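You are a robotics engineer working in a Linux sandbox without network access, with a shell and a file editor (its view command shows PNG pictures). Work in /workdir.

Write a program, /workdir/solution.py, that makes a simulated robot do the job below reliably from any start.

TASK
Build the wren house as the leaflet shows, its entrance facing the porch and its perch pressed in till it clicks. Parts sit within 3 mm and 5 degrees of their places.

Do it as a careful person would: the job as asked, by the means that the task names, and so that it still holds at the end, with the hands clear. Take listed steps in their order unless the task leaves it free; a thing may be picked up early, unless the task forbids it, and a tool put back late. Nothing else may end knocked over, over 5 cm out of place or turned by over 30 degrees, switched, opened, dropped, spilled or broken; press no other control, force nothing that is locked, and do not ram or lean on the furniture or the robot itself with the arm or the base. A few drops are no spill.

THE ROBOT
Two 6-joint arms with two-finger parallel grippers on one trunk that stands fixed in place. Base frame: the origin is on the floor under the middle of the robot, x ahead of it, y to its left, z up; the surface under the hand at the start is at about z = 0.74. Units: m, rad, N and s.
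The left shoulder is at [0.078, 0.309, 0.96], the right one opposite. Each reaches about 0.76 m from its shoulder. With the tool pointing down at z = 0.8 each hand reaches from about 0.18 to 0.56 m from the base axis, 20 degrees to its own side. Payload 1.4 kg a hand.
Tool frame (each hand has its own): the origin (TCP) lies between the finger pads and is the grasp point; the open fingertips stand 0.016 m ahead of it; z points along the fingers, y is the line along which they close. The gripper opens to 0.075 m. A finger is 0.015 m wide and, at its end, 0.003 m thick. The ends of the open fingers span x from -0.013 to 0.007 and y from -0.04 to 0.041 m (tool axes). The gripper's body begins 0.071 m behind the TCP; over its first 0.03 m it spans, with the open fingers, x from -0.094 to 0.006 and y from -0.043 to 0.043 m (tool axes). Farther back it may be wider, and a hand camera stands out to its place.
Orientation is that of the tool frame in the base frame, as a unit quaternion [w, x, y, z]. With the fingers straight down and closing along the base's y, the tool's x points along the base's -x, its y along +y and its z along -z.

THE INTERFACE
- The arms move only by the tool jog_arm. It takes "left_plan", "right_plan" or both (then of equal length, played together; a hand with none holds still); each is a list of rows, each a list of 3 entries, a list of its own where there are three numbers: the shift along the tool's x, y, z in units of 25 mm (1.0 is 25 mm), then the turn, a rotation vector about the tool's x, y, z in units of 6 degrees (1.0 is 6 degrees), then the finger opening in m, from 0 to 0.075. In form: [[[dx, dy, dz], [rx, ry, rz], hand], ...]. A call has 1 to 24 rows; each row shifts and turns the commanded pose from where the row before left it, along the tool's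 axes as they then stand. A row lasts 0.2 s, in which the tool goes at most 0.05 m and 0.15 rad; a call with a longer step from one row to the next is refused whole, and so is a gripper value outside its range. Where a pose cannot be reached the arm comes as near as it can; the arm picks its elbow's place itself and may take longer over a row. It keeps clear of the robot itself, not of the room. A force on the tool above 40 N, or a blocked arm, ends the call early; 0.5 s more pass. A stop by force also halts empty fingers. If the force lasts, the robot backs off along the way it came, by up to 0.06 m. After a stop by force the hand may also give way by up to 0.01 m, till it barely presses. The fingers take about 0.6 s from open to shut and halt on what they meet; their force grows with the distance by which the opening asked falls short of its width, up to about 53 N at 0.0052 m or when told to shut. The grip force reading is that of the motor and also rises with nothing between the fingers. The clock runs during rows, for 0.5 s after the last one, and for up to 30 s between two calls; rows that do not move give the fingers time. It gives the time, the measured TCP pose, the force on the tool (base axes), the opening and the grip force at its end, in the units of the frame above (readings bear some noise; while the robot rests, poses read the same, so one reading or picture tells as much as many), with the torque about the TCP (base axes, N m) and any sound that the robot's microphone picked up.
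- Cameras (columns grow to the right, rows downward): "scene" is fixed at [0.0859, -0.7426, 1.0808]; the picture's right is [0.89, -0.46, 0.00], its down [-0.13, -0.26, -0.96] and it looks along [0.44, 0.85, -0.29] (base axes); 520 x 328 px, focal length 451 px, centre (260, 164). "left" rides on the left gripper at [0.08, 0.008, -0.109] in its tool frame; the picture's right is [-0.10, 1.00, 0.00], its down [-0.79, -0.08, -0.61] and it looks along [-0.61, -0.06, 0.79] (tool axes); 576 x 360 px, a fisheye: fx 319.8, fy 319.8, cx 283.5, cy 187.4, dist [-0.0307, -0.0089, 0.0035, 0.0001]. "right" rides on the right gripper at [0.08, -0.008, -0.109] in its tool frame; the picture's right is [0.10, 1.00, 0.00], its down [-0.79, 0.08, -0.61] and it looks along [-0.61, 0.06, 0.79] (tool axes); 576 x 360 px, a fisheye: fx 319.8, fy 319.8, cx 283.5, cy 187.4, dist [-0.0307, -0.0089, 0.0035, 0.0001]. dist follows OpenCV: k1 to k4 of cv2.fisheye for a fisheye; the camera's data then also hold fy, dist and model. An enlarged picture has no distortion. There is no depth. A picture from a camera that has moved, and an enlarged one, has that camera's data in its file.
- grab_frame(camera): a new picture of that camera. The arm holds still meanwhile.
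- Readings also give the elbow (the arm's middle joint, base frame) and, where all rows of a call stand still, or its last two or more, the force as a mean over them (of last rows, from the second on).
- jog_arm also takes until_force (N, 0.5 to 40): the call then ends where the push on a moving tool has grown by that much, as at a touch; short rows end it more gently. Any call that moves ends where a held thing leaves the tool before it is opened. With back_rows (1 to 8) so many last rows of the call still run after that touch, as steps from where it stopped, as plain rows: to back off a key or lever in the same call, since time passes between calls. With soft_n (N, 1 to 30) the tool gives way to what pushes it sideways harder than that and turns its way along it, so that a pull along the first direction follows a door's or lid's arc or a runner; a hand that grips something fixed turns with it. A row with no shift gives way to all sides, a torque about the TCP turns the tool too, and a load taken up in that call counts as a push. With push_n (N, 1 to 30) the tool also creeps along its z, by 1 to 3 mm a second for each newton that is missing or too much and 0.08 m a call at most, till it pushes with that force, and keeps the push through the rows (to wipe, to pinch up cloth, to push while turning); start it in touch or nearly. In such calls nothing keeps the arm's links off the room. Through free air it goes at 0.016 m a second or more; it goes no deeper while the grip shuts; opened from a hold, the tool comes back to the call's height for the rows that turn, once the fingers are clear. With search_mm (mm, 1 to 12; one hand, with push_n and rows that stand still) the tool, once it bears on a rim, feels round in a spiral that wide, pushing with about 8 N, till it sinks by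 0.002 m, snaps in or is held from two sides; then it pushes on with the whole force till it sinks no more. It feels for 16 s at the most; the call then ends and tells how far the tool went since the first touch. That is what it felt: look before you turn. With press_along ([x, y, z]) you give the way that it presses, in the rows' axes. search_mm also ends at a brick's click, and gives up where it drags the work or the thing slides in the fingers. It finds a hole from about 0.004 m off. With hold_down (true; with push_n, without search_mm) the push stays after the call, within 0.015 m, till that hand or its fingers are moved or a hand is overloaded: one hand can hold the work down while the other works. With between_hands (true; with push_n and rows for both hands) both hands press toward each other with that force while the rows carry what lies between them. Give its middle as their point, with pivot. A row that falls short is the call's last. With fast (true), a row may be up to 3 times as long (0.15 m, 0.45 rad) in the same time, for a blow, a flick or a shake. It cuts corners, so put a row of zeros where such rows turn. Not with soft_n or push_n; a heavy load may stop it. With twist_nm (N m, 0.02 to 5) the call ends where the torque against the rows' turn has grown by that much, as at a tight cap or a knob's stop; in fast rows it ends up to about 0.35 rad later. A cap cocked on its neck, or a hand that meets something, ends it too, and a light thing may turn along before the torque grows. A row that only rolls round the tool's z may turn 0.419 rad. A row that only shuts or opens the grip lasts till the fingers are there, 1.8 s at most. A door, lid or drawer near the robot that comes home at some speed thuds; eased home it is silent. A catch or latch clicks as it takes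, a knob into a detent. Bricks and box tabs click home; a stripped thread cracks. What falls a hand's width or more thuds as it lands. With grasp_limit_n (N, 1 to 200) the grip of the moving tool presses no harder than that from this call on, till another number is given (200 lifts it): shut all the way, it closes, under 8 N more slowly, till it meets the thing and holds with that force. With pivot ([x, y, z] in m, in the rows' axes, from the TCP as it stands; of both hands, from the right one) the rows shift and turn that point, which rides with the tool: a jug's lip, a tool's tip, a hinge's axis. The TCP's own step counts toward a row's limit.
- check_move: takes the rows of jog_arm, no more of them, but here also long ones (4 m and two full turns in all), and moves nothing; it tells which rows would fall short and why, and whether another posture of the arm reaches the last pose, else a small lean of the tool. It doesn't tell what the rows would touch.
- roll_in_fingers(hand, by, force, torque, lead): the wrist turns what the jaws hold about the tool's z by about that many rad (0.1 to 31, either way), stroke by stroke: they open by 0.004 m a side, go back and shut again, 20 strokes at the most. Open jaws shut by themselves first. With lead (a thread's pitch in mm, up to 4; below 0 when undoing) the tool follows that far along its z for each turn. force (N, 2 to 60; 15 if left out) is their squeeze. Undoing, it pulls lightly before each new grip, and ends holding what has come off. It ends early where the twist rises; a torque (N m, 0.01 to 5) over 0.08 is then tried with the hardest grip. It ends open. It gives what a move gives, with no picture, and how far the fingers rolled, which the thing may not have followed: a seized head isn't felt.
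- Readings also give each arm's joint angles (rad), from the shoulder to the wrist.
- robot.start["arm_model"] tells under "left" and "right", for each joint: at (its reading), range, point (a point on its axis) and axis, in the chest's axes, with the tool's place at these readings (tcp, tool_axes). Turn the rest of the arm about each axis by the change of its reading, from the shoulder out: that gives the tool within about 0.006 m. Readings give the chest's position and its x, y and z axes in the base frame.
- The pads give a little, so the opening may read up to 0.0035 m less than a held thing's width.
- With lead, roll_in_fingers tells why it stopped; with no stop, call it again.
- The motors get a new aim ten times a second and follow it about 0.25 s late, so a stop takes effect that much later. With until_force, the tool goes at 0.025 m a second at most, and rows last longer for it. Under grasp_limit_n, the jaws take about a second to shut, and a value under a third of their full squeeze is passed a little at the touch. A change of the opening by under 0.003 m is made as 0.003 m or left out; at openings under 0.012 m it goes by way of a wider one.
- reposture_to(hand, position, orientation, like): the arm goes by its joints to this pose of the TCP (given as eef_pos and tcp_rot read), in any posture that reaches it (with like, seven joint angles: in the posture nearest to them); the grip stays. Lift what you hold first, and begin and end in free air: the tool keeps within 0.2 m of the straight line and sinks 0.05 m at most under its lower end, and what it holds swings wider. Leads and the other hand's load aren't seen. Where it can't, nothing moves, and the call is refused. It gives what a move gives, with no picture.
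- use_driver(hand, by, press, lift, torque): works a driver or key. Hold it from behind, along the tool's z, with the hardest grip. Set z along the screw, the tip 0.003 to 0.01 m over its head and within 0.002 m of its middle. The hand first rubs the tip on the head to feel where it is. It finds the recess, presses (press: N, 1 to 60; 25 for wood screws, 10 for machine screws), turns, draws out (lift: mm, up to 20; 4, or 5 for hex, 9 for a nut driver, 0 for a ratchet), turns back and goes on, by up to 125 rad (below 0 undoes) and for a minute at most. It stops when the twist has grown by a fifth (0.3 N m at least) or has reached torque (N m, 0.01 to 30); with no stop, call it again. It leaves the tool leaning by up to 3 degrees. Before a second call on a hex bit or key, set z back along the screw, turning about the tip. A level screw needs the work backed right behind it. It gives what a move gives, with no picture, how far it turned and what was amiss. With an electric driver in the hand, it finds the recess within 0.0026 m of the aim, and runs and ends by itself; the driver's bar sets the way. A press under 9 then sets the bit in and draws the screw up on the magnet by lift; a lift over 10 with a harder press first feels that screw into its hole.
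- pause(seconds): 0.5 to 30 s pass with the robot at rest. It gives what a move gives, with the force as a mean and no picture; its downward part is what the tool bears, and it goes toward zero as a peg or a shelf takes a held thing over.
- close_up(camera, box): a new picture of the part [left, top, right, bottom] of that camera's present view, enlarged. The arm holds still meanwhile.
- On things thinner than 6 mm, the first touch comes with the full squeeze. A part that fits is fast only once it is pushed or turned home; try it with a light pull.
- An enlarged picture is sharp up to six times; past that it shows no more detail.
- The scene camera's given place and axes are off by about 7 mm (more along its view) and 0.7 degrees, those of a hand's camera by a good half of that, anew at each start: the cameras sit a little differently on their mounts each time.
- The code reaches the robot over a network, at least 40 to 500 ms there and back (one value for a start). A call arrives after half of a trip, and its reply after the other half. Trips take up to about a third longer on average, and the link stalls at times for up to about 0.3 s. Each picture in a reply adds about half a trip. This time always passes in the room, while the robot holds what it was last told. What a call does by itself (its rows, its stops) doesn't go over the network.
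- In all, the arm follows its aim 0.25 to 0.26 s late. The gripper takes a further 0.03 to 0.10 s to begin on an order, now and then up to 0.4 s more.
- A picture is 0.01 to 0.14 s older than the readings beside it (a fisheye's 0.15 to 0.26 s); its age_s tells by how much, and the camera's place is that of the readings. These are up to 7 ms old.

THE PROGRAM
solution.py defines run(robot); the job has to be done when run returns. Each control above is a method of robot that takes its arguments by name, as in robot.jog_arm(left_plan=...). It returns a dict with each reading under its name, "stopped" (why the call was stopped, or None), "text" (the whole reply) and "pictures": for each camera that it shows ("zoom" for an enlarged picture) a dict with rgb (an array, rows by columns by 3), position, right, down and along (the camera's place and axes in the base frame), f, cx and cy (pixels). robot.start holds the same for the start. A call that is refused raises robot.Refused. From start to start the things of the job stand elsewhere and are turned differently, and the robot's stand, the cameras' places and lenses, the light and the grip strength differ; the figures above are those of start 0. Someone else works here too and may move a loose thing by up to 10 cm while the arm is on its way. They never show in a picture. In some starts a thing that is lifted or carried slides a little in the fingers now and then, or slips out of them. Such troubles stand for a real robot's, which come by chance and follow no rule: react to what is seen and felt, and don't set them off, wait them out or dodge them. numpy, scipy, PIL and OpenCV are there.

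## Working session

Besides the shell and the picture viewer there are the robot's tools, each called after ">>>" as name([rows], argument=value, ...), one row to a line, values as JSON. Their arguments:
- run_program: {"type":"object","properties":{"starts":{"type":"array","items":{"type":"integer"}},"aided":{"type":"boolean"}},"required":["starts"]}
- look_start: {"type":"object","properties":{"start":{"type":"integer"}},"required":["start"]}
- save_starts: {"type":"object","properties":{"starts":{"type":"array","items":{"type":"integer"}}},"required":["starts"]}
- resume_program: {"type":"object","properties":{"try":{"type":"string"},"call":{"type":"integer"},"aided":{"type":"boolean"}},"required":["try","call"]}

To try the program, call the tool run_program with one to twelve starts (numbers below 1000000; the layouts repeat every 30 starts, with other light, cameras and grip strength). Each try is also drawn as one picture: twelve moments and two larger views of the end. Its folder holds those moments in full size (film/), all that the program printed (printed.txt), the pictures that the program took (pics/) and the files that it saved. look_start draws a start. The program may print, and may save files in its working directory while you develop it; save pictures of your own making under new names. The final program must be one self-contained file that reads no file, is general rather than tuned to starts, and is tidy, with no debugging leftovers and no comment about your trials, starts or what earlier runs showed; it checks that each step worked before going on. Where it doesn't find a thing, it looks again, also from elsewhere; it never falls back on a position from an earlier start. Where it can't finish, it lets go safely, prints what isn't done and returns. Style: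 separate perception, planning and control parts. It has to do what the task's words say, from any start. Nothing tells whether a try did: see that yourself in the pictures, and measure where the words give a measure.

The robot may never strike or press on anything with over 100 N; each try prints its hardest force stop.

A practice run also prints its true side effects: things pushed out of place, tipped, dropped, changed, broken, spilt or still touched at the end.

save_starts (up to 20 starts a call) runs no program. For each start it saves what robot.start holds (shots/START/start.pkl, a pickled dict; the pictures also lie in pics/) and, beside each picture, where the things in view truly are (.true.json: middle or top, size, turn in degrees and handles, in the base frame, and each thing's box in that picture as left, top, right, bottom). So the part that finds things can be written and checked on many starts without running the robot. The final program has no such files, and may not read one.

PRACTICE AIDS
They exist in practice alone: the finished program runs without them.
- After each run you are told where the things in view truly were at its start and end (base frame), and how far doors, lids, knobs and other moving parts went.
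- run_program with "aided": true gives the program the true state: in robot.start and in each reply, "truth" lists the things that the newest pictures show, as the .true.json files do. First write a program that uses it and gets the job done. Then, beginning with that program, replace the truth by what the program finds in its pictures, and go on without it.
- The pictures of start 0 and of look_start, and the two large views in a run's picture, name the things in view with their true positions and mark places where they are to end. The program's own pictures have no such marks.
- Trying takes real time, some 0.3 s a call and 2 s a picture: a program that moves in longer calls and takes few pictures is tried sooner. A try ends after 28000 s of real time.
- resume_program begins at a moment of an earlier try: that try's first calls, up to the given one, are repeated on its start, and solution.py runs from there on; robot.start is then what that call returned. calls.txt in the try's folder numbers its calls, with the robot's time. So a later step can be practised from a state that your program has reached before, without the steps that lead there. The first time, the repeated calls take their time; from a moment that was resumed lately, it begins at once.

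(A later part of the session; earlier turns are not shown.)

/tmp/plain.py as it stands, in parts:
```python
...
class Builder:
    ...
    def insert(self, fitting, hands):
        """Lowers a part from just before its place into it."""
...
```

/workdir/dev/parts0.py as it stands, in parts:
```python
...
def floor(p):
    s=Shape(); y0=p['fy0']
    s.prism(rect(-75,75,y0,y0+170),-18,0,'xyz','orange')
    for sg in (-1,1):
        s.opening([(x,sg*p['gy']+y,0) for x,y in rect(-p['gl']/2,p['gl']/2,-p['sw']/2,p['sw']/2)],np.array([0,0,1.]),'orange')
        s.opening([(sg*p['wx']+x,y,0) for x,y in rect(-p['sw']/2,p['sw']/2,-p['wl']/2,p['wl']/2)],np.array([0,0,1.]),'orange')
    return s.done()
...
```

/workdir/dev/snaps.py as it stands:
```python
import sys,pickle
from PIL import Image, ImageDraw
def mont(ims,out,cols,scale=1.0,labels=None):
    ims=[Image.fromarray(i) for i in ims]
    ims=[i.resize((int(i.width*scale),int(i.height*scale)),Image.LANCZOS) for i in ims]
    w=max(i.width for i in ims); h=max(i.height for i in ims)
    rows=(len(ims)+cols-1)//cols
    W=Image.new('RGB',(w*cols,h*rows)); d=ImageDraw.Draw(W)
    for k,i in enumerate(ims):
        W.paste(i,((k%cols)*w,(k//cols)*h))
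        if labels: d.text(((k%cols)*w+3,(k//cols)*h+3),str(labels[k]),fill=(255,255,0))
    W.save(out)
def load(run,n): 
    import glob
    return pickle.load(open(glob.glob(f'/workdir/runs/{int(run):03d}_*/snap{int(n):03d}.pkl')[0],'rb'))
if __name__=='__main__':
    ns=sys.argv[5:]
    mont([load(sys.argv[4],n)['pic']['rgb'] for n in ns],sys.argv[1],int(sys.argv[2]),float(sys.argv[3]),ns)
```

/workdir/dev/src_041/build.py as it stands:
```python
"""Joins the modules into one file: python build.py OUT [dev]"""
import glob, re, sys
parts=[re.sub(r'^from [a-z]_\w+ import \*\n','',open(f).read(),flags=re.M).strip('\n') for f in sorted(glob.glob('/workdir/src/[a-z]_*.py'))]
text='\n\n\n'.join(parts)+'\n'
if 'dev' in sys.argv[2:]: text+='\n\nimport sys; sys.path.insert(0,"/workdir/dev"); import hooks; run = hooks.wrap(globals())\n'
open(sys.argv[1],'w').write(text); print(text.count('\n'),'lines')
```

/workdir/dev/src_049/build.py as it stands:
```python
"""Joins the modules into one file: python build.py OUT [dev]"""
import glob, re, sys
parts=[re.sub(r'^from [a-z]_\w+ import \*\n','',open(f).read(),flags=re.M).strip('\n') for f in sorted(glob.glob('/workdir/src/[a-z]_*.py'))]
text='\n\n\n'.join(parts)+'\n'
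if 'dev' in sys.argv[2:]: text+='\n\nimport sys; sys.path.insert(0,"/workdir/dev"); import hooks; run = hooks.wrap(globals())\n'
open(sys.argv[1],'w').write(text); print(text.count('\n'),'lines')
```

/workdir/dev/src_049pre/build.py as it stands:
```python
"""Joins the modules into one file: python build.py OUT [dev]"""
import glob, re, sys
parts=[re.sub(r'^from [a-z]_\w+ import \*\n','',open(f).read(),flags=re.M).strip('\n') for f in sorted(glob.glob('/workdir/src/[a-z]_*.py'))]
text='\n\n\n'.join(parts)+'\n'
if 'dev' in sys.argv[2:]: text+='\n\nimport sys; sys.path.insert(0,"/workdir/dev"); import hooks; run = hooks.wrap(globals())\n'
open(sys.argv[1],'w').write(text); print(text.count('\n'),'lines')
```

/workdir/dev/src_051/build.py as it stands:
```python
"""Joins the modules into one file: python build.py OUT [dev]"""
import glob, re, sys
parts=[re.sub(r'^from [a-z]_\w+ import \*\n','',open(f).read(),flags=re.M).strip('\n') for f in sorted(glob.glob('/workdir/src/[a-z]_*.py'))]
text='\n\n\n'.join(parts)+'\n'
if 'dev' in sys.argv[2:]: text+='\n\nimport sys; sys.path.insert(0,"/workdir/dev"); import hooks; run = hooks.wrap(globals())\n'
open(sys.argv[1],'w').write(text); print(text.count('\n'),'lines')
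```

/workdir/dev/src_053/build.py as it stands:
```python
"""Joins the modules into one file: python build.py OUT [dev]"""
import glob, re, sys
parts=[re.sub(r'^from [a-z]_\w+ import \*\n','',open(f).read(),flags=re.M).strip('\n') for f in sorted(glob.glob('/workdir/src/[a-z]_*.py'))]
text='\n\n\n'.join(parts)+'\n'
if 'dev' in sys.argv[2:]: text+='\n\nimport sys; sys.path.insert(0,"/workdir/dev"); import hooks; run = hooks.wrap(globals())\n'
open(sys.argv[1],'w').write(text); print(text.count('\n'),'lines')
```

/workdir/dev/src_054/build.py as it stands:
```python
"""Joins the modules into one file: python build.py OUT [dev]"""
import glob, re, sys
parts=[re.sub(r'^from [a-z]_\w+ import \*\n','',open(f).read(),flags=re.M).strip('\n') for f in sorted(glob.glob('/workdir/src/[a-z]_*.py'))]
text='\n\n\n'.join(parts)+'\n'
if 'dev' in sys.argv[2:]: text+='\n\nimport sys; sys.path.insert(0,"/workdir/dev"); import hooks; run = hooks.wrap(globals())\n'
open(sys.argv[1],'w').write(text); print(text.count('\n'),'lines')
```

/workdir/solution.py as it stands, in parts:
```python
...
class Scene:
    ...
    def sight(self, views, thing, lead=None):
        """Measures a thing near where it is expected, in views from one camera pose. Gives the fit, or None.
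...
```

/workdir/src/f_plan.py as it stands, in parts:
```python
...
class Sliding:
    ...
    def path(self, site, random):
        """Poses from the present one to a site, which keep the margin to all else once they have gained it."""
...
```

```bash
cd /workdir/src; python build.py ../solution.py; cp -r /workdir/src /workdir/dev/src_057; cd ..; awk 'length>120' solution.py | wc -l; grep -n -i "trial\|start [0-9]\|debug\|todo\|open(\|/workdir\|truth\|earlier run" solution.py | head; python - <<'E'
import ast,re,collections
s=open('/workdir/solution.py').read(); t=ast.parse(s)
words=collections.Counter(re.findall(r'[A-Za-z_]\w*',s))
for n in ast.walk(t):
    names=[n.name] if isinstance(n,(ast.FunctionDef,ast.ClassDef)) else [x.id for x in ast.walk(n) if isinstance(x,ast.Name) and isinstance(x.ctx,ast.Store)] if isinstance(n,ast.Assign) else [a.asname or a.name for a in n.names] if isinstance(n,(ast.Import,ast.ImportFrom)) else []
    for k in names:
        if words[k]==1: print('once',k)
E
sed -n 1,30p solution.py; cd dev; timeout 500 python mock2.py 3 17 2>&1 | grep left
```

```text
2900 lines
0
once run
once __len__
import re
from contextlib import contextmanager
from dataclasses import dataclass, replace
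from functools import lru_cache
from itertools import permutations, product, takewhile

import cv2
import numpy as np
from scipy.ndimage import gaussian_filter1d
from scipy.sparse.csgraph import dijkstra
from scipy.spatial import ConvexHull
from scipy.spatial.distance import cdist
from scipy.spatial.transform import Rotation

# ======================================================================================================================
# Geometry. Poses are 4 x 4 matrices in metres; a twist is a shift followed by a rotation vector.
# ======================================================================================================================

MM = 0.001
HANDS = ("left", "right")
OTHER = {"left": "right", "right": "left"}
SAME = np.eye(4)


def unit(v):
    v = np.asarray(v, float)
    return v / np.linalg.norm(v, axis=-1, keepdims=True)


def pose(R=None, p=None):
    take floor[515.  19. 758.] left[   0.   63.    4. -180.    0.    0.]
    take plain gable[602. 290. 765.] left[  -0.   -6.  143. -107.  107.   34.]
    take wall[457. 290. 765.] left[   0.   -0.   82. -180.    0.    0.]
    take wall[387. 290. 765.] left[ -0.   0.  82.   0. 180.   0.]
    take entrance gable[532. 290. 765.] left[   3.   -0.  116. -178.    0.   23.]
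    take perch[ 445. -100.  746.] left[-23.   3.  11. 159.   6.  46.]
3 left [] sim 465 calls 253 pics 95 cpu 20
    take floor[398. 108. 758.] left[ -0.  63.   4.   0. 180.   0.]
    take plain gable[448. 343. 765.] left[ -0.   0. 115.   0. 180.   0.]
    take wall[303. 346. 765.] left[   3.   -0.   83. -178.    0.   23.]
    take wall[233. 347. 765.] left[   3.   -0.   83. -178.    0.   23.]
    take entrance gable[378. 344. 765.] left[   0.   -0.  115. -180.    0.    0.]
    take roof panel[ 400. -117.  749.] left[  -4.   -0.   26. -180.    0.    0.]
    take ridge beam[ 232. -131.  749.] left[  0.   8.  25. 101. 101. -42.]
17 left [] sim 450 calls 235 pics 93 cpu 29
```

```bash
cd /workdir/src; python - <<'E'
s=open('a_geometry.py').read()
if not s.startswith('"""'):
    s='''"""Builds the wren house from its kit in the leaflet's order.

Perception fits models of the parts to the hand cameras' pictures, and so also learns how the arms' readings err.
Planning chooses the site, the grips and the routes. Control moves the arms, and the job checks each step by sight.
"""

'''+s
    open('a_geometry.py','w').write(s)
E
python build.py ../solution.py; cp /workdir/src/*.py /workdir/dev/src_057/; cd ..; head -9 solution.py; tail -4 solution.py; python -c "import solution"; md5sum solution.py; rm -rf __pycache__
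```

```text
2906 lines
"""Builds the wren house from its kit in the leaflet's order.

Perception fits models of the parts to the hand cameras' pictures, and so also learns how the arms' readings err.
Planning chooses the site, the grips and the routes. Control moves the arms, and the job checks each step by sight.
"""

import re
from contextlib import contextmanager
from dataclasses import dataclass, replace


def run(robot):
    Builder(robot).build()
f479534bd4b4c8ae0423b4029cf80933  solution.py
```

>>> run_program(starts=[450,451,452,453,454,455,456,457,458,459,460,461])

```text
start 450: the program ran to its end; ended at 577 s after 301 calls; force stops 0; side effects: none; picture: runs/057_start450/film.png
truly, at the start (base frame, m): wren house floor middle [0.439, 0.061, 0.749], turned -75.0 degrees; plain gable middle [0.549, 0.352, 0.828], turned -86.0 degrees; entrance gable middle [0.479, 0.347, 0.828], turned -86.0 degrees; wren house wall middle [0.404, 0.341, 0.803], turned -86.0 degrees; roof panel middle [0.5, -0.158, 0.759], turned -87.0 degrees; wren house wall middle [0.334, 0.336, 0.803], turned -86.0 degrees; roof panel middle [0.506, -0.278, 0.759], turned -87.0 degrees; ridge beam middle [0.347, -0.189, 0.758], turned 3.0 degrees; perch middle [0.389, -0.306, 0.755], turned -155.0 degrees; roof parts board middle [0.448, -0.22, 0.751], turned -87.0 degrees; slotted wall board middle [0.439, 0.344, 0.752], turned -86.0 degrees
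truly, at the end (base frame, m): wren house floor middle [0.414, 0.08, 0.749], turned 29.0 degrees; plain gable middle [0.382, 0.136, 0.821], turned -151.0 degrees; entrance gable middle [0.431, 0.05, 0.821], turned 29.0 degrees; wren house wall middle [0.45, 0.117, 0.796], turned 119.0 degrees; roof panel middle [0.451, 0.118, 0.868], turned 29.0 degrees; wren house wall middle [0.363, 0.068, 0.796], turned 119.0 degrees; roof panel middle [0.362, 0.068, 0.868], turned -151.0 degrees; ridge beam middle [0.407, 0.093, 0.892], turned 30.0 degrees; perch middle [0.44, 0.033, 0.794], turned -151.0 degrees; slotted wall board middle [0.439, 0.344, 0.752], turned -86.0 degrees; roof parts board middle [0.448, -0.22, 0.751], turned -87.0 degrees
The house is built, and the perch has clicked.

start 451: the program ran to its end; ended at 546 s after 323 calls; force stops 0; side effects: none; picture: runs/057_start451/film.png
truly, at the start (base frame, m): wren house floor middle [0.454, -0.018, 0.749], turned 101.0 degrees; plain gable middle [0.495, 0.239, 0.828], turned -100.0 degrees; entrance gable middle [0.426, 0.251, 0.828], turned -100.0 degrees; wren house wall middle [0.352, 0.264, 0.803], turned -100.0 degrees; roof panel middle [0.451, -0.229, 0.759], turned -95.0 degrees; wren house wall middle [0.283, 0.277, 0.803], turned -100.0 degrees; roof panel middle [0.481, -0.355, 0.759], turned -116.0 degrees; ridge beam middle [0.295, -0.24, 0.758], turned -5.0 degrees; perch middle [0.347, -0.282, 0.755], turned 144.0 degrees; roof parts board middle [0.391, -0.283, 0.751], turned -95.0 degrees; slotted wall board middle [0.387, 0.258, 0.752], turned -100.0 degrees
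truly, at the end (base frame, m): wren house floor middle [0.336, 0.041, 0.749], turned 150.0 degrees; plain gable middle [0.304, -0.015, 0.821], turned 150.0 degrees; entrance gable middle [0.353, 0.071, 0.821], turned 150.0 degrees; wren house wall middle [0.372, 0.003, 0.796], turned 60.0 degrees; roof panel middle [0.284, 0.054, 0.868], turned 150.0 degrees; wren house wall middle [0.285, 0.053, 0.796], turned 60.0 degrees; roof panel middle [0.373, 0.002, 0.868], turned -30.0 degrees; ridge beam middle [0.328, 0.029, 0.892], turned -30.0 degrees; perch middle [0.363, 0.087, 0.794], turned 151.0 degrees; roof parts board middle [0.391, -0.283, 0.751], turned -95.0 degrees; slotted wall board middle [0.387, 0.258, 0.752], turned -100.0 degrees
Setback: the roof panel slipped out of the fingers.
The house is built, and the perch has clicked.

start 452: the program ran to its end; ended at 454 s after 296 calls; force stops 0; side effects: none; picture: runs/057_start452/film.png
truly, at the start (base frame, m): wren house floor middle [0.368, 0.057, 0.749], turned 31.0 degrees; plain gable middle [0.448, 0.349, 0.828], turned -82.0 degrees; entrance gable middle [0.379, 0.34, 0.828], turned -82.0 degrees; wren house wall middle [0.305, 0.329, 0.803], turned -82.0 degrees; roof panel middle [0.374, -0.161, 0.759], turned 82.0 degrees; wren house wall middle [0.235, 0.318, 0.803], turned -82.0 degrees; roof panel middle [0.409, -0.286, 0.759], turned -106.0 degrees; ridge beam middle [0.244, -0.185, 0.758], turned -1.0 degrees; perch middle [0.237, -0.3, 0.776], turned 89.0 degrees; roof parts board middle [0.343, -0.222, 0.751], turned -91.0 degrees; slotted wall board middle [0.339, 0.334, 0.752], turned -82.0 degrees; wren house leaflet middle [0.652, -0.03, 0.873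], turned -78.0 degrees
truly, at the end (base frame, m): wren house floor middle [0.366, 0.054, 0.749], turned 29.0 degrees; plain gable middle [0.335, 0.11, 0.821], turned 29.0 degrees; entrance gable middle [0.383, 0.024, 0.821], turned 29.0 degrees; wren house wall middle [0.315, 0.043, 0.796], turned -61.0 degrees; roof panel middle [0.404, 0.092, 0.868], turned 29.0 degrees; wren house wall middle [0.403, 0.091, 0.796], turned -61.0 degrees; roof panel middle [0.314, 0.042, 0.868], turned -151.0 degrees; ridge beam middle [0.359, 0.067, 0.892], turned 30.0 degrees; perch middle [0.392, 0.007, 0.794], turned 29.0 degrees; slotted wall board middle [0.339, 0.334, 0.752], turned -82.0 degrees; roof parts board middle [0.343, -0.222, 0.751], turned -91.0 degrees
Setback: the roof panel is not seen where it should be.
Setback: the perch slipped out of the fingers.
The house is built, and the perch has clicked.

start 453: the program ran to its end; ended at 592 s after 300 calls; force stops 0; side effects: none; picture: runs/057_start453/film.png
truly, at the start (base frame, m): wren house floor middle [0.53, 0.018, 0.749], turned 85.0 degrees; plain gable middle [0.602, 0.29, 0.828], turned -90.0 degrees; entrance gable middle [0.532, 0.29, 0.828], turned -90.0 degrees; wren house wall middle [0.457, 0.29, 0.803], turned -90.0 degrees; roof panel middle [0.533, -0.181, 0.759], turned -10.0 degrees; wren house wall middle [0.387, 0.29, 0.803], turned -90.0 degrees; roof panel middle [0.515, -0.367, 0.759], turned -63.0 degrees; ridge beam middle [0.395, -0.249, 0.758], turned -1.0 degrees; perch middle [0.462, -0.187, 0.755], turned -44.0 degrees; slotted wall board middle [0.492, 0.29, 0.752], turned -90.0 degrees; roof parts board middle [0.494, -0.286, 0.751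], turned -91.0 degrees
truly, at the end (base frame, m): wren house floor middle [0.437, 0.053, 0.749], turned 148.0 degrees; plain gable middle [0.402, -0.001, 0.821], turned 148.0 degrees; entrance gable middle [0.455, 0.082, 0.821], turned 148.0 degrees; roof panel middle [0.385, 0.068, 0.868], turned 147.0 degrees; wren house wall middle [0.471, 0.014, 0.796], turned 58.0 degrees; roof panel middle [0.472, 0.013, 0.868], turned -33.0 degrees; ridge beam middle [0.428, 0.041, 0.892], turned -32.0 degrees; slotted wall board middle [0.492, 0.29, 0.752], turned -90.0 degrees; roof parts board middle [0.494, -0.286, 0.751], turned -91.0 degrees
The house is built, and the perch has clicked.

start 454: the program ran to its end; ended at 481 s after 296 calls; force stops 0; side effects: none; picture: runs/057_start454/film.png
truly, at the start (base frame, m): wren house floor middle [0.37, 0.094, 0.749], turned 137.0 degrees; plain gable middle [0.447, 0.341, 0.828], turned -97.0 degrees; entrance gable middle [0.377, 0.35, 0.828], turned -97.0 degrees; wren house wall middle [0.303, 0.359, 0.803], turned -97.0 degrees; roof panel middle [0.397, -0.111, 0.759], turned -90.0 degrees; wren house wall middle [0.233, 0.368, 0.803], turned -97.0 degrees; roof panel middle [0.383, -0.263, 0.759], turned -5.0 degrees; ridge beam middle [0.242, -0.135, 0.758], turned 0.0 degrees; perch middle [0.267, -0.264, 0.755], turned -23.0 degrees; roof parts board middle [0.342, -0.17, 0.751], turned -90.0 degrees; slotted wall board middle [0.338, 0.355, 0.752], turned -97.0 degrees
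truly, at the end (base frame, m): wren house floor middle [0.39, 0.103, 0.749], turned 163.0 degrees; plain gable middle [0.372, 0.041, 0.821], turned 163.0 degrees; entrance gable middle [0.4, 0.136, 0.821], turned 163.0 degrees; wren house wall middle [0.338, 0.103, 0.796], turned 73.0 degrees; roof panel middle [0.435, 0.074, 0.868], turned -17.0 degrees; wren house wall middle [0.434, 0.074, 0.796], turned -107.0 degrees; roof panel middle [0.337, 0.103, 0.868], turned 163.0 degrees; ridge beam middle [0.386, 0.089, 0.892], turned -16.0 degrees; perch middle [0.406, 0.154, 0.794], turned 164.0 degrees; slotted wall board middle [0.338, 0.355, 0.752], turned -97.0 degrees; roof parts board middle [0.342, -0.17, 0.751], turned -90.0 degrees
The house is built, and the perch has clicked.

start 455: the program ran to its end; ended at 434 s after 287 calls; force stops 0; side effects: none; picture: runs/057_start455/film.png
truly, at the start (base frame, m): wren house floor middle [0.295, 0.151, 0.749], turned 150.0 degrees; plain gable middle [0.452, 0.39, 0.828], turned -90.0 degrees; entrance gable middle [0.382, 0.39, 0.828], turned -90.0 degrees; wren house wall middle [0.307, 0.39, 0.803], turned -90.0 degrees; roof panel middle [0.343, -0.08, 0.759], turned 14.0 degrees; wren house wall middle [0.237, 0.39, 0.803], turned -90.0 degrees; roof panel middle [0.427, -0.259, 0.759], turned -54.0 degrees; ridge beam middle [0.244, -0.138, 0.758], turned 1.0 degrees; perch middle [0.278, -0.278, 0.755], turned 85.0 degrees; slotted wall board middle [0.342, 0.39, 0.752], turned -90.0 degrees; roof parts board middle [0.345, -0.17, 0.751], turned -89.0 degrees
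truly, at the end (base frame, m): wren house floor middle [0.326, 0.138, 0.749], turned 46.0 degrees; plain gable middle [0.28, 0.183, 0.821], turned 46.0 degrees; entrance gable middle [0.351, 0.114, 0.821], turned 46.0 degrees; roof panel middle [0.352, 0.185, 0.868], turned 46.0 degrees; wren house wall middle [0.281, 0.113, 0.796], turned 136.0 degrees; roof panel middle [0.28, 0.112, 0.868], turned -134.0 degrees; ridge beam middle [0.316, 0.149, 0.892], turned 46.0 degrees; perch middle [0.364, 0.101, 0.794], turned -135.0 degrees; slotted wall board middle [0.342, 0.39, 0.752], turned -90.0 degrees; roof parts board middle [0.345, -0.17, 0.751], turned -89.0 degrees
The house is built, and the perch has clicked.

start 456: the program ran to its end; ended at 651 s after 400 calls; force stops 0; side effects: none; picture: runs/057_start456/film.png
truly, at the start (base frame, m): wren house floor middle [0.525, 0.112, 0.749], turned 14.0 degrees; plain gable middle [0.601, 0.359, 0.828], turned -83.0 degrees; entrance gable middle [0.532, 0.351, 0.828], turned -83.0 degrees; wren house wall middle [0.457, 0.342, 0.803], turned -83.0 degrees; roof panel middle [0.559, -0.082, 0.759], turned 77.0 degrees; wren house wall middle [0.388, 0.334, 0.803], turned -83.0 degrees; roof panel middle [0.518, -0.242, 0.759], turned -93.0 degrees; ridge beam middle [0.39, -0.085, 0.758], turned -141.0 degrees; perch middle [0.499, -0.172, 0.755], turned 100.0 degrees; roof parts board middle [0.467, -0.178, 0.751], turned -93.0 degrees; slotted wall board middle [0.492, 0.346, 0.752], turned -83.0 degrees
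truly, at the end (base frame, m): wren house floor middle [0.441, 0.086, 0.749], turned 30.0 degrees; plain gable middle [0.409, 0.142, 0.821], turned -150.0 degrees; entrance gable middle [0.459, 0.057, 0.821], turned 30.0 degrees; wren house wall middle [0.391, 0.075, 0.796], turned 120.0 degrees; roof panel middle [0.479, 0.125, 0.868], turned 30.0 degrees; roof panel middle [0.389, 0.074, 0.868], turned -150.0 degrees; ridge beam middle [0.434, 0.1, 0.892], turned -150.0 degrees; perch middle [0.468, 0.04, 0.794], turned 30.0 degrees; slotted wall board middle [0.492, 0.346, 0.752], turned -83.0 degrees; roof parts board middle [0.467, -0.178, 0.751], turned -93.0 degrees
Setback: the roof panel slipped out of the fingers.
Setback: the roof panel does not go in.
The house is built, and the perch has clicked.

start 457: the program ran to its end; ended at 523 s after 288 calls; force stops 0; side effects: none; picture: runs/057_start457/film.png
truly, at the start (base frame, m): wren house floor middle [0.385, 0.09, 0.749], turned 21.0 degrees; plain gable middle [0.449, 0.358, 0.828], turned -103.0 degrees; entrance gable middle [0.381, 0.373, 0.828], turned -103.0 degrees; wren house wall middle [0.308, 0.39, 0.803], turned -103.0 degrees; roof panel middle [0.393, -0.099, 0.759], turned 85.0 degrees; wren house wall middle [0.239, 0.406, 0.803], turned -103.0 degrees; roof panel middle [0.417, -0.268, 0.759], turned 171.0 degrees; ridge beam middle [0.247, -0.146, 0.758], turned -4.0 degrees; perch middle [0.293, -0.08, 0.755], turned 125.0 degrees; roof parts board middle [0.344, -0.188, 0.751], turned -94.0 degrees; slotted wall board middle [0.342, 0.382, 0.752], turned -103.0 degrees; wren house leaflet middle [0.663, 0.07, 0.873], turned -95.0 degrees
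truly, at the end (base frame, m): wren house floor middle [0.387, 0.085, 0.749], turned 43.0 degrees; plain gable middle [0.343, 0.132, 0.821], turned -137.0 degrees; entrance gable middle [0.411, 0.06, 0.821], turned 43.0 degrees; roof panel middle [0.415, 0.131, 0.868], turned 43.0 degrees; wren house wall middle [0.341, 0.062, 0.796], turned 133.0 degrees; roof panel middle [0.34, 0.061, 0.868], turned -137.0 degrees; ridge beam middle [0.377, 0.096, 0.892], turned 44.0 degrees; perch middle [0.424, 0.047, 0.794], turned 43.0 degrees; slotted wall board middle [0.342, 0.382, 0.752], turned -103.0 degrees; roof parts board middle [0.344, -0.188, 0.751], turned -94.0 degrees
The house is built, and the perch has clicked.

start 458: the program ran to its end; ended at 564 s after 298 calls; force stops 0; side effects: none; picture: runs/057_start458/film.png
truly, at the start (base frame, m): wren house floor middle [0.439, 0.061, 0.749], turned -158.0 degrees; plain gable middle [0.552, 0.29, 0.828], turned -90.0 degrees; entrance gable middle [0.482, 0.29, 0.828], turned -90.0 degrees; wren house wall middle [0.407, 0.29, 0.803], turned -90.0 degrees; roof panel middle [0.48, -0.215, 0.759], turned 17.0 degrees; wren house wall middle [0.337, 0.29, 0.803], turned -90.0 degrees; roof panel middle [0.485, -0.365, 0.759], turned -96.0 degrees; ridge beam middle [0.341, -0.254, 0.758], turned -6.0 degrees; perch middle [0.376, -0.351, 0.755], turned 5.0 degrees; roof parts board middle [0.436, -0.299, 0.751], turned -96.0 degrees; slotted wall board middle [0.442, 0.29, 0.752], turned -90.0 degrees
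truly, at the end (base frame, m): wren house floor middle [0.372, 0.017, 0.749], turned 165.0 degrees; plain gable middle [0.356, -0.045, 0.821], turned 165.0 degrees; entrance gable middle [0.381, 0.051, 0.821], turned 165.0 degrees; wren house wall middle [0.32, 0.017, 0.796], turned -105.0 degrees; roof panel middle [0.418, -0.011, 0.868], turned -15.0 degrees; wren house wall middle [0.417, -0.01, 0.796], turned -105.0 degrees; roof panel middle [0.319, 0.016, 0.868], turned 165.0 degrees; ridge beam middle [0.368, 0.003, 0.892], turned -15.0 degrees; perch middle [0.386, 0.069, 0.794], turned -16.0 degrees; roof parts board middle [0.436, -0.299, 0.751], turned -96.0 degrees; slotted wall board middle [0.442, 0.29, 0.752], turned -90.0 degrees
The house is built, and the perch has clicked.

start 459: the program ran to its end; ended at 438 s after 284 calls; force stops 0; side effects: none; picture: runs/057_start459/film.png
truly, at the start (base frame, m): wren house floor middle [0.285, -0.022, 0.749], turned 66.0 degrees; plain gable middle [0.447, 0.227, 0.828], turned -95.0 degrees; entrance gable middle [0.377, 0.233, 0.828], turned -95.0 degrees; wren house wall middle [0.303, 0.239, 0.803], turned -95.0 degrees; roof panel middle [0.422, -0.237, 0.759], turned 90.0 degrees; wren house wall middle [0.233, 0.245, 0.803], turned -95.0 degrees; roof panel middle [0.44, -0.387, 0.759], turned -118.0 degrees; ridge beam middle [0.238, -0.269, 0.758], turned -3.0 degrees; perch middle [0.328, -0.413, 0.755], turned -122.0 degrees; roof parts board middle [0.336, -0.309, 0.751], turned -93.0 degrees; slotted wall board middle [0.337, 0.236, 0.752], turned -95.0 degrees; wren house leaflet middle [0.657, -0.078, 0.873], turned -90.0 degrees
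truly, at the end (base frame, m): wren house floor middle [0.302, -0.068, 0.749], turned 1.0 degrees; plain gable middle [0.301, -0.003, 0.821], turned 1.0 degrees; entrance gable middle [0.302, -0.102, 0.821], turned 1.0 degrees; wren house wall middle [0.352, -0.052, 0.796], turned -89.0 degrees; roof panel middle [0.353, -0.052, 0.868], turned 1.0 degrees; wren house wall middle [0.251, -0.054, 0.796], turned -89.0 degrees; roof panel middle [0.25, -0.054, 0.868], turned -179.0 degrees; ridge beam middle [0.302, -0.053, 0.892], turned 1.0 degrees; perch middle [0.303, -0.121, 0.794], turned 1.0 degrees; roof parts board middle [0.336, -0.308, 0.751], turned -93.0 degrees; slotted wall board middle [0.337, 0.236, 0.752], turned -95.0 degrees
The house is built, and the perch has clicked.

start 460: the program ran to its end; ended at 531 s after 326 calls; force stops 0; side effects: none; picture: runs/057_start460/film.png
truly, at the start (base frame, m): wren house floor middle [0.462, 0.196, 0.749], turned 26.0 degrees; plain gable middle [0.602, 0.44, 0.828], turned -90.0 degrees; entrance gable middle [0.532, 0.44, 0.828], turned -90.0 degrees; wren house wall middle [0.457, 0.44, 0.803], turned -90.0 degrees; roof panel middle [0.527, -0.019, 0.759], turned -20.0 degrees; wren house wall middle [0.387, 0.44, 0.803], turned -90.0 degrees; roof panel middle [0.568, -0.177, 0.759], turned 78.0 degrees; ridge beam middle [0.408, -0.065, 0.758], turned -3.0 degrees; perch middle [0.394, -0.225, 0.755], turned 89.0 degrees; roof parts board middle [0.485, -0.122, 0.751], turned -92.0 degrees; slotted wall board middle [0.492, 0.44, 0.752], turned -90.0 degrees
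truly, at the end (base frame, m): wren house floor middle [0.466, 0.196, 0.749], turned 26.0 degrees; plain gable middle [0.437, 0.254, 0.821], turned -154.0 degrees; entrance gable middle [0.481, 0.165, 0.821], turned 26.0 degrees; wren house wall middle [0.504, 0.231, 0.796], turned 116.0 degrees; roof panel middle [0.505, 0.232, 0.868], turned 26.0 degrees; wren house wall middle [0.414, 0.188, 0.796], turned 116.0 degrees; roof panel middle [0.413, 0.187, 0.868], turned -154.0 degrees; ridge beam middle [0.459, 0.21, 0.892], turned 27.0 degrees; perch middle [0.489, 0.148, 0.794], turned -155.0 degrees; slotted wall board middle [0.492, 0.44, 0.752], turned -90.0 degrees
The house is built, and the perch has clicked.

start 461: the program ran to its end; ended at 632 s after 367 calls; force stops 0; side effects: none; picture: runs/057_start461/film.png
truly, at the start (base frame, m): wren house floor middle [0.451, 0.011, 0.749], turned -80.0 degrees; plain gable middle [0.55, 0.325, 0.828], turned -90.0 degrees; entrance gable middle [0.48, 0.324, 0.828], turned -90.0 degrees; wren house wall middle [0.405, 0.324, 0.803], turned -90.0 degrees; roof panel middle [0.487, -0.216, 0.759], turned -89.0 degrees; wren house wall middle [0.335, 0.323, 0.803], turned -90.0 degrees; roof panel middle [0.511, -0.355, 0.759], turned 156.0 degrees; ridge beam middle [0.334, -0.216, 0.758], turned -156.0 degrees; perch middle [0.365, -0.377, 0.755], turned 104.0 degrees; roof parts board middle [0.433, -0.276, 0.751], turned -89.0 degrees; slotted wall board middle [0.44, 0.324, 0.752], turned -90.0 degrees
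truly, at the end (base frame, m): wren house floor middle [0.384, 0.018, 0.749], turned 152.0 degrees; plain gable middle [0.353, -0.039, 0.821], turned 152.0 degrees; entrance gable middle [0.4, 0.048, 0.821], turned 152.0 degrees; roof panel middle [0.422, -0.02, 0.868], turned -29.0 degrees; roof panel middle [0.331, 0.029, 0.868], turned 151.0 degrees; ridge beam middle [0.376, 0.005, 0.892], turned 152.0 degrees; slotted wall board middle [0.44, 0.324, 0.752], turned -90.0 degrees; roof parts board middle [0.433, -0.276, 0.751], turned -89.0 degrees
Setback: the ridge beam slipped out of the fingers.
Setback: the ridge beam slipped out of the fingers.
Setback: the perch is not seen where it should be.
The house is built, and the perch has clicked.
```

```bash
cd /workdir/dev; cat > measure.py <<'E'
"""Reads lines 'start: name x y z turn; ...' and prints the worst miss of any part against its place on the floor."""
import sys,numpy as np
s35,c35=np.sin(np.radians(35)),np.cos(np.radians(35))
want={'p':[(0,65,72)],'e':[(0,-35,72)],'w':[(50,15,47),(-50,15,47)],'r':[(51,15,119),(-51,15,119)],'b':[(0,15,143)],'c':[(0,-53.5,45)]}
for line in sys.stdin:
    if not line.strip(): continue
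    n,rest=line.split(':'); T=[(w[0],np.array(w[1:4],float),float(w[4])) for w in map(str.split,rest.split(';'))]
    _,f,a=T[0]; c,s=np.cos(np.radians(a)),np.sin(np.radians(a)); out=[]
    for k,p,b in T[1:]:
        d=p-f; l=np.array([c*d[0]+s*d[1],-s*d[0]+c*d[1],d[2]])
        turn=(b-a-(90 if k=='w' else 0)+90)%180-90 if k!='e' else (b-a+180)%360-180
        out.append((k,min(np.linalg.norm(l-w) for w in want[k]),abs(turn)))
    print(n,'worst %.1f mm %.0f deg'%(max(o[1] for o in out),max(o[2] for o in out)),'listed',''.join(o[0] for o in out))
E
python measure.py <<'E'
450: f 414 80 749 29; p 382 136 821 -151; e 431 50 821 29; w 450 117 796 119; r 451 118 868 29; w 363 68 796 119; r 362 68 868 -151; b 407 93 892 30; c 440 33 794 -151
451: f 336 41 749 150; p 304 -15 821 150; e 353 71 821 150; w 372 3 796 60; r 284 54 868 150; w 285 53 796 60; r 373 2 868 -30; b 328 29 892 -30; c 363 87 794 151
452: f 366 54 749 29; p 335 110 821 29; e 383 24 821 29; w 315 43 796 -61; r 404 92 868 29; w 403 91 796 -61; r 314 42 868 -151; b 359 67 892 30; c 392 7 794 29
453: f 437 53 749 148; p 402 -1 821 148; e 455 82 821 148; r 385 68 868 147; w 471 14 796 58; r 472 13 868 -33; b 428 41 892 -32
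454: f 390 103 749 163; p 372 41 821 163; e 400 136 821 163; w 338 103 796 73; r 435 74 868 -17; w 434 74 796 -107; r 337 103 868 163; b 386 89 892 -16; c 406 154 794 164
455: f 326 138 749 46; p 280 183 821 46; e 351 114 821 46; r 352 185 868 46; w 281 113 796 136; r 280 112 868 -134; b 316 149 892 46; c 364 101 794 -135
456: f 441 86 749 30; p 409 142 821 -150; e 459 57 821 30; w 391 75 796 120; r 479 125 868 30; r 389 74 868 -150; b 434 100 892 -150; c 468 40 794 30
457: f 387 85 749 43; p 343 132 821 -137; e 411 60 821 43; r 415 131 868 43; w 341 62 796 133; r 340 61 868 -137; b 377 96 892 44; c 424 47 794 43
458: f 372 17 749 165; p 356 -45 821 165; e 381 51 821 165; w 320 17 796 -105; r 418 -11 868 -15; w 417 -10 796 -105; r 319 16 868 165; b 368 3 892 -15; c 386 69 794 -16
459: f 302 -68 749 1; p 301 -3 821 1; e 302 -102 821 1; w 352 -52 796 -89; r 353 -52 868 1; w 251 -54 796 -89; r 250 -54 868 -179; b 302 -53 892 1; c 303 -121 794 1
460: f 466 196 749 26; p 437 254 821 -154; e 481 165 821 26; w 504 231 796 116; r 505 232 868 26; w 414 188 796 116; r 413 187 868 -154; b 459 210 892 27; c 489 148 794 -155
461: f 384 18 749 152; p 353 -39 821 152; e 400 48 821 152; r 422 -20 868 -29; r 331 29 868 151; b 376 5 892 152
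E
python - <<'E'
import glob,os,cv2,sys
sys.path.insert(0,'/workdir/dev')
from snaps import mont
ims=[];names=[]
for s in (453,461):
    fs=sorted(glob.glob('/workdir/runs/057_start%d/pics/*.png'%s),key=lambda f:int(os.path.basename(f).split('_')[0]))[-3:]
    for f in fs:
        i=cv2.imread(f)[...,::-1]; k=min(1,400/i.shape[0]); ims.append(cv2.resize(i,None,fx=k,fy=k,interpolation=cv2.INTER_AREA)); names.append('%d %s'%(s,os.path.basename(f)))
mont(ims,'/tmp/m.png',3,1.0,names)
E
```

```text
450 worst 1.0 mm 1 deg listed pewrwrbc
451 worst 1.1 mm 1 deg listed pewrwrbc
452 worst 1.0 mm 1 deg listed pewrwrbc
453 worst 1.3 mm 1 deg listed perwrb
454 worst 1.0 mm 1 deg listed pewrwrbc
455 worst 1.4 mm 1 deg listed perwrbc
456 worst 1.4 mm 0 deg listed pewrrbc
457 worst 1.2 mm 1 deg listed perwrbc
458 worst 1.6 mm 1 deg listed pewrwrbc
459 worst 1.2 mm 0 deg listed pewrwrbc
460 worst 0.7 mm 1 deg listed pewrwrbc
461 worst 1.0 mm 1 deg listed perrb
```

View /tmp/m.png

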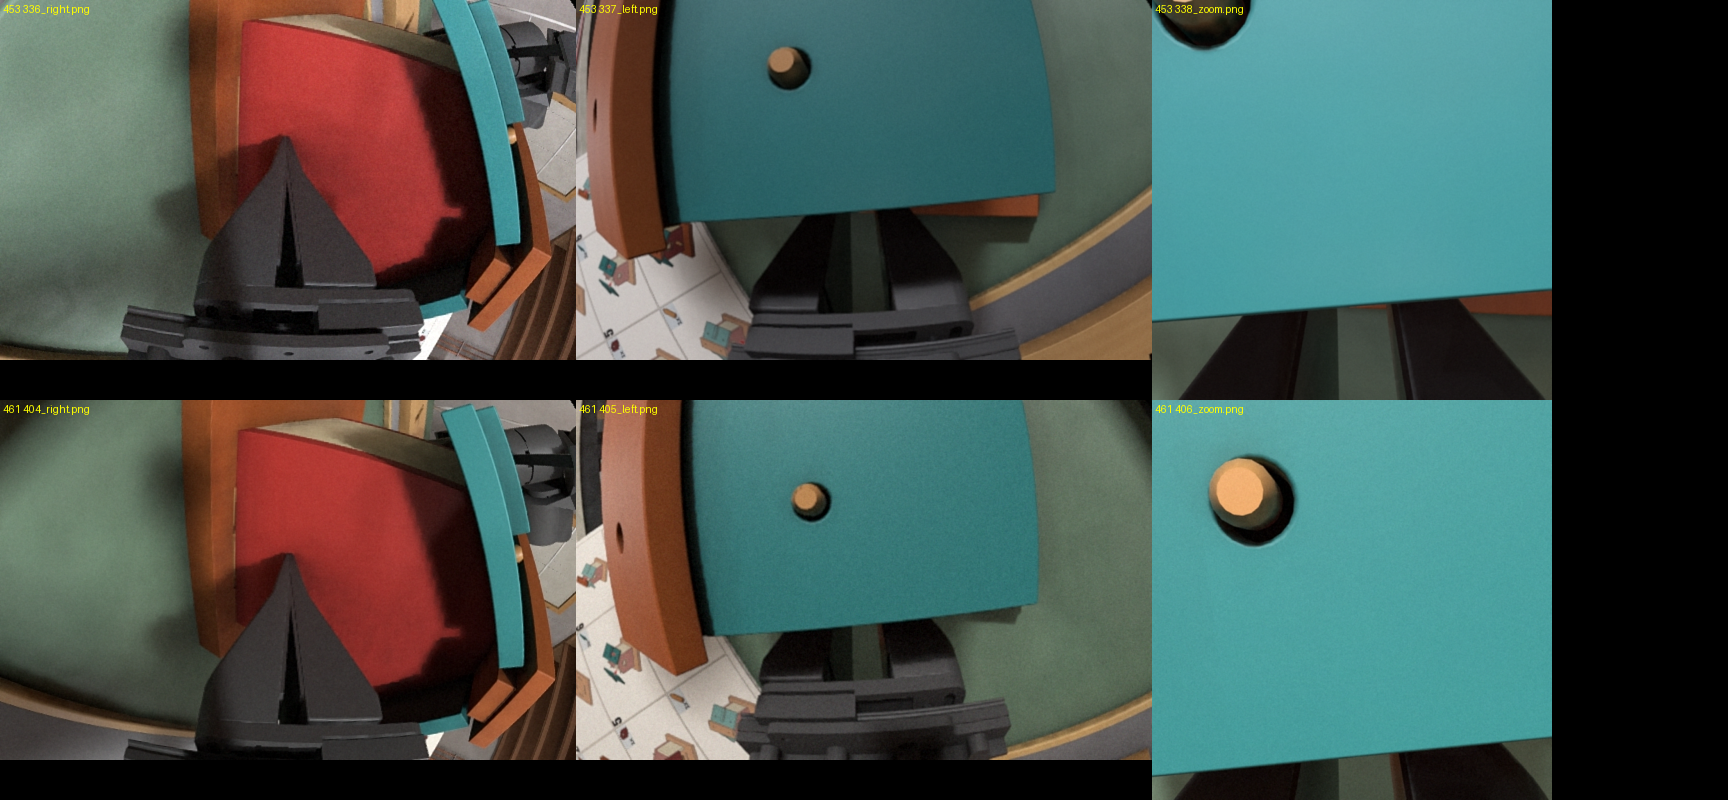

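View /workdir/runs/057_start461/film.png

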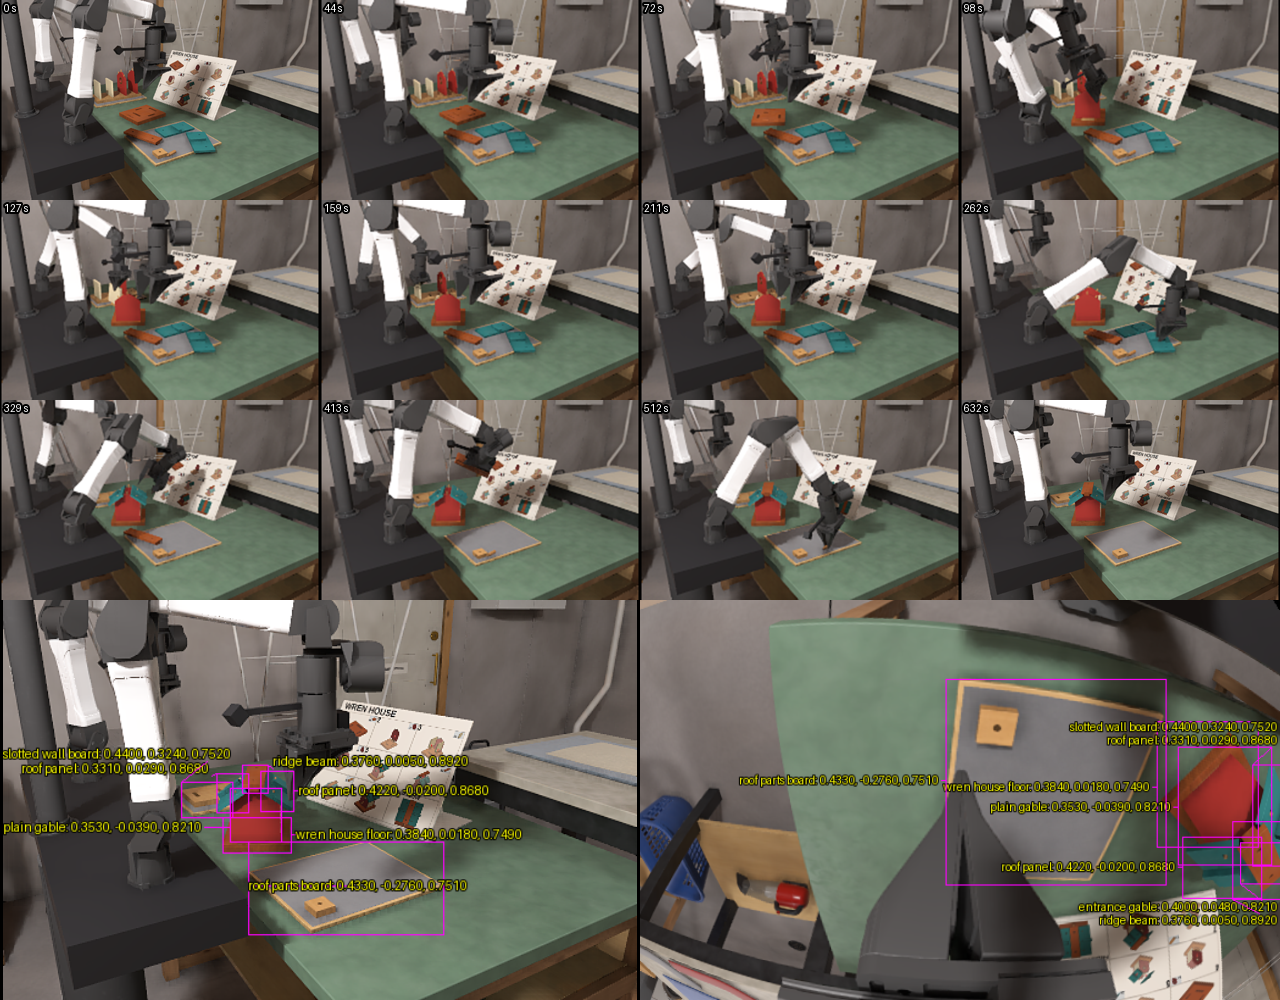

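```bash
cd /workdir; md5sum solution.py; wc -l solution.py; grep -n -i -E "truth|open\(|pickle|DROP|debug|imwrite|\.save" solution.py | head -20; ls; ls dev | head -80
```

```text
f479534bd4b4c8ae0423b4029cf80933  solution.py
2906 solution.py
926:    def drop(self, thing):
1296:        self.drop = points[3, 2] - points[4, 2]
1305:        for R, link in zip(axes, ([0, 0, self.upper], self.fore, [0, 0, -self.drop])):
1323:        r = np.hypot(wrist[..., 0], wrist[..., 1]) - self.offset + self.drop * np.sin(pitch)
1324:        z = wrist[..., 2] + self.drop * np.cos(pitch)
1357:        _, (shoulder, elbow, knuckle, wrist), (_, fore, drop) = self.links(q)
1360:        centres += [wrist + drop[..., 0] * s for s in (0, 0.065)]
2293:                self.scene.drop(load)
dev
mont.py
pics
runs
shots
solution.py
src
start0
DROP.off
KEEP
__pycache__
allplan.sh
an1.py
an2.py
an3.py
an4.py
an_share.py
calib.py
calib2.py
corpus.py
dbg.py
draw.py
ed.py
exp1.py
exp_drag.py
exp_roll.py
exp_scoop.py
exp_stir.py
explore.py
fing.py
fing2.py
hooks.py
jumps.py
kerr.py
kerr2.py
kin.py
layouts.pkl
m.py
measure.py
mkexp.sh
mock.py
mock2.py
parts0.py
plot.py
press.py
resume_part.py
rp.py
s.py
shapes.py
snaps.py
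src_022
src_030
src_031
src_035
src_040
src_041
src_049
src_049pre
src_051
src_053
src_054
src_057
study.py
t.py
t1.py
t2.py
t3.py
t_guard.py
t_k.py
t_keel.py
t_keel2.py
t_lag.py
t_lean.py
t_meet.py
t_p2.py
t_perch.py
t_perch_fallen.py
t_plan.py
t_route.py
t_share.py
t_stock.py
t_survey.py
t_survey2.py
t_survey3.py
t_x.py
takes.py
top.py
vis.py
```

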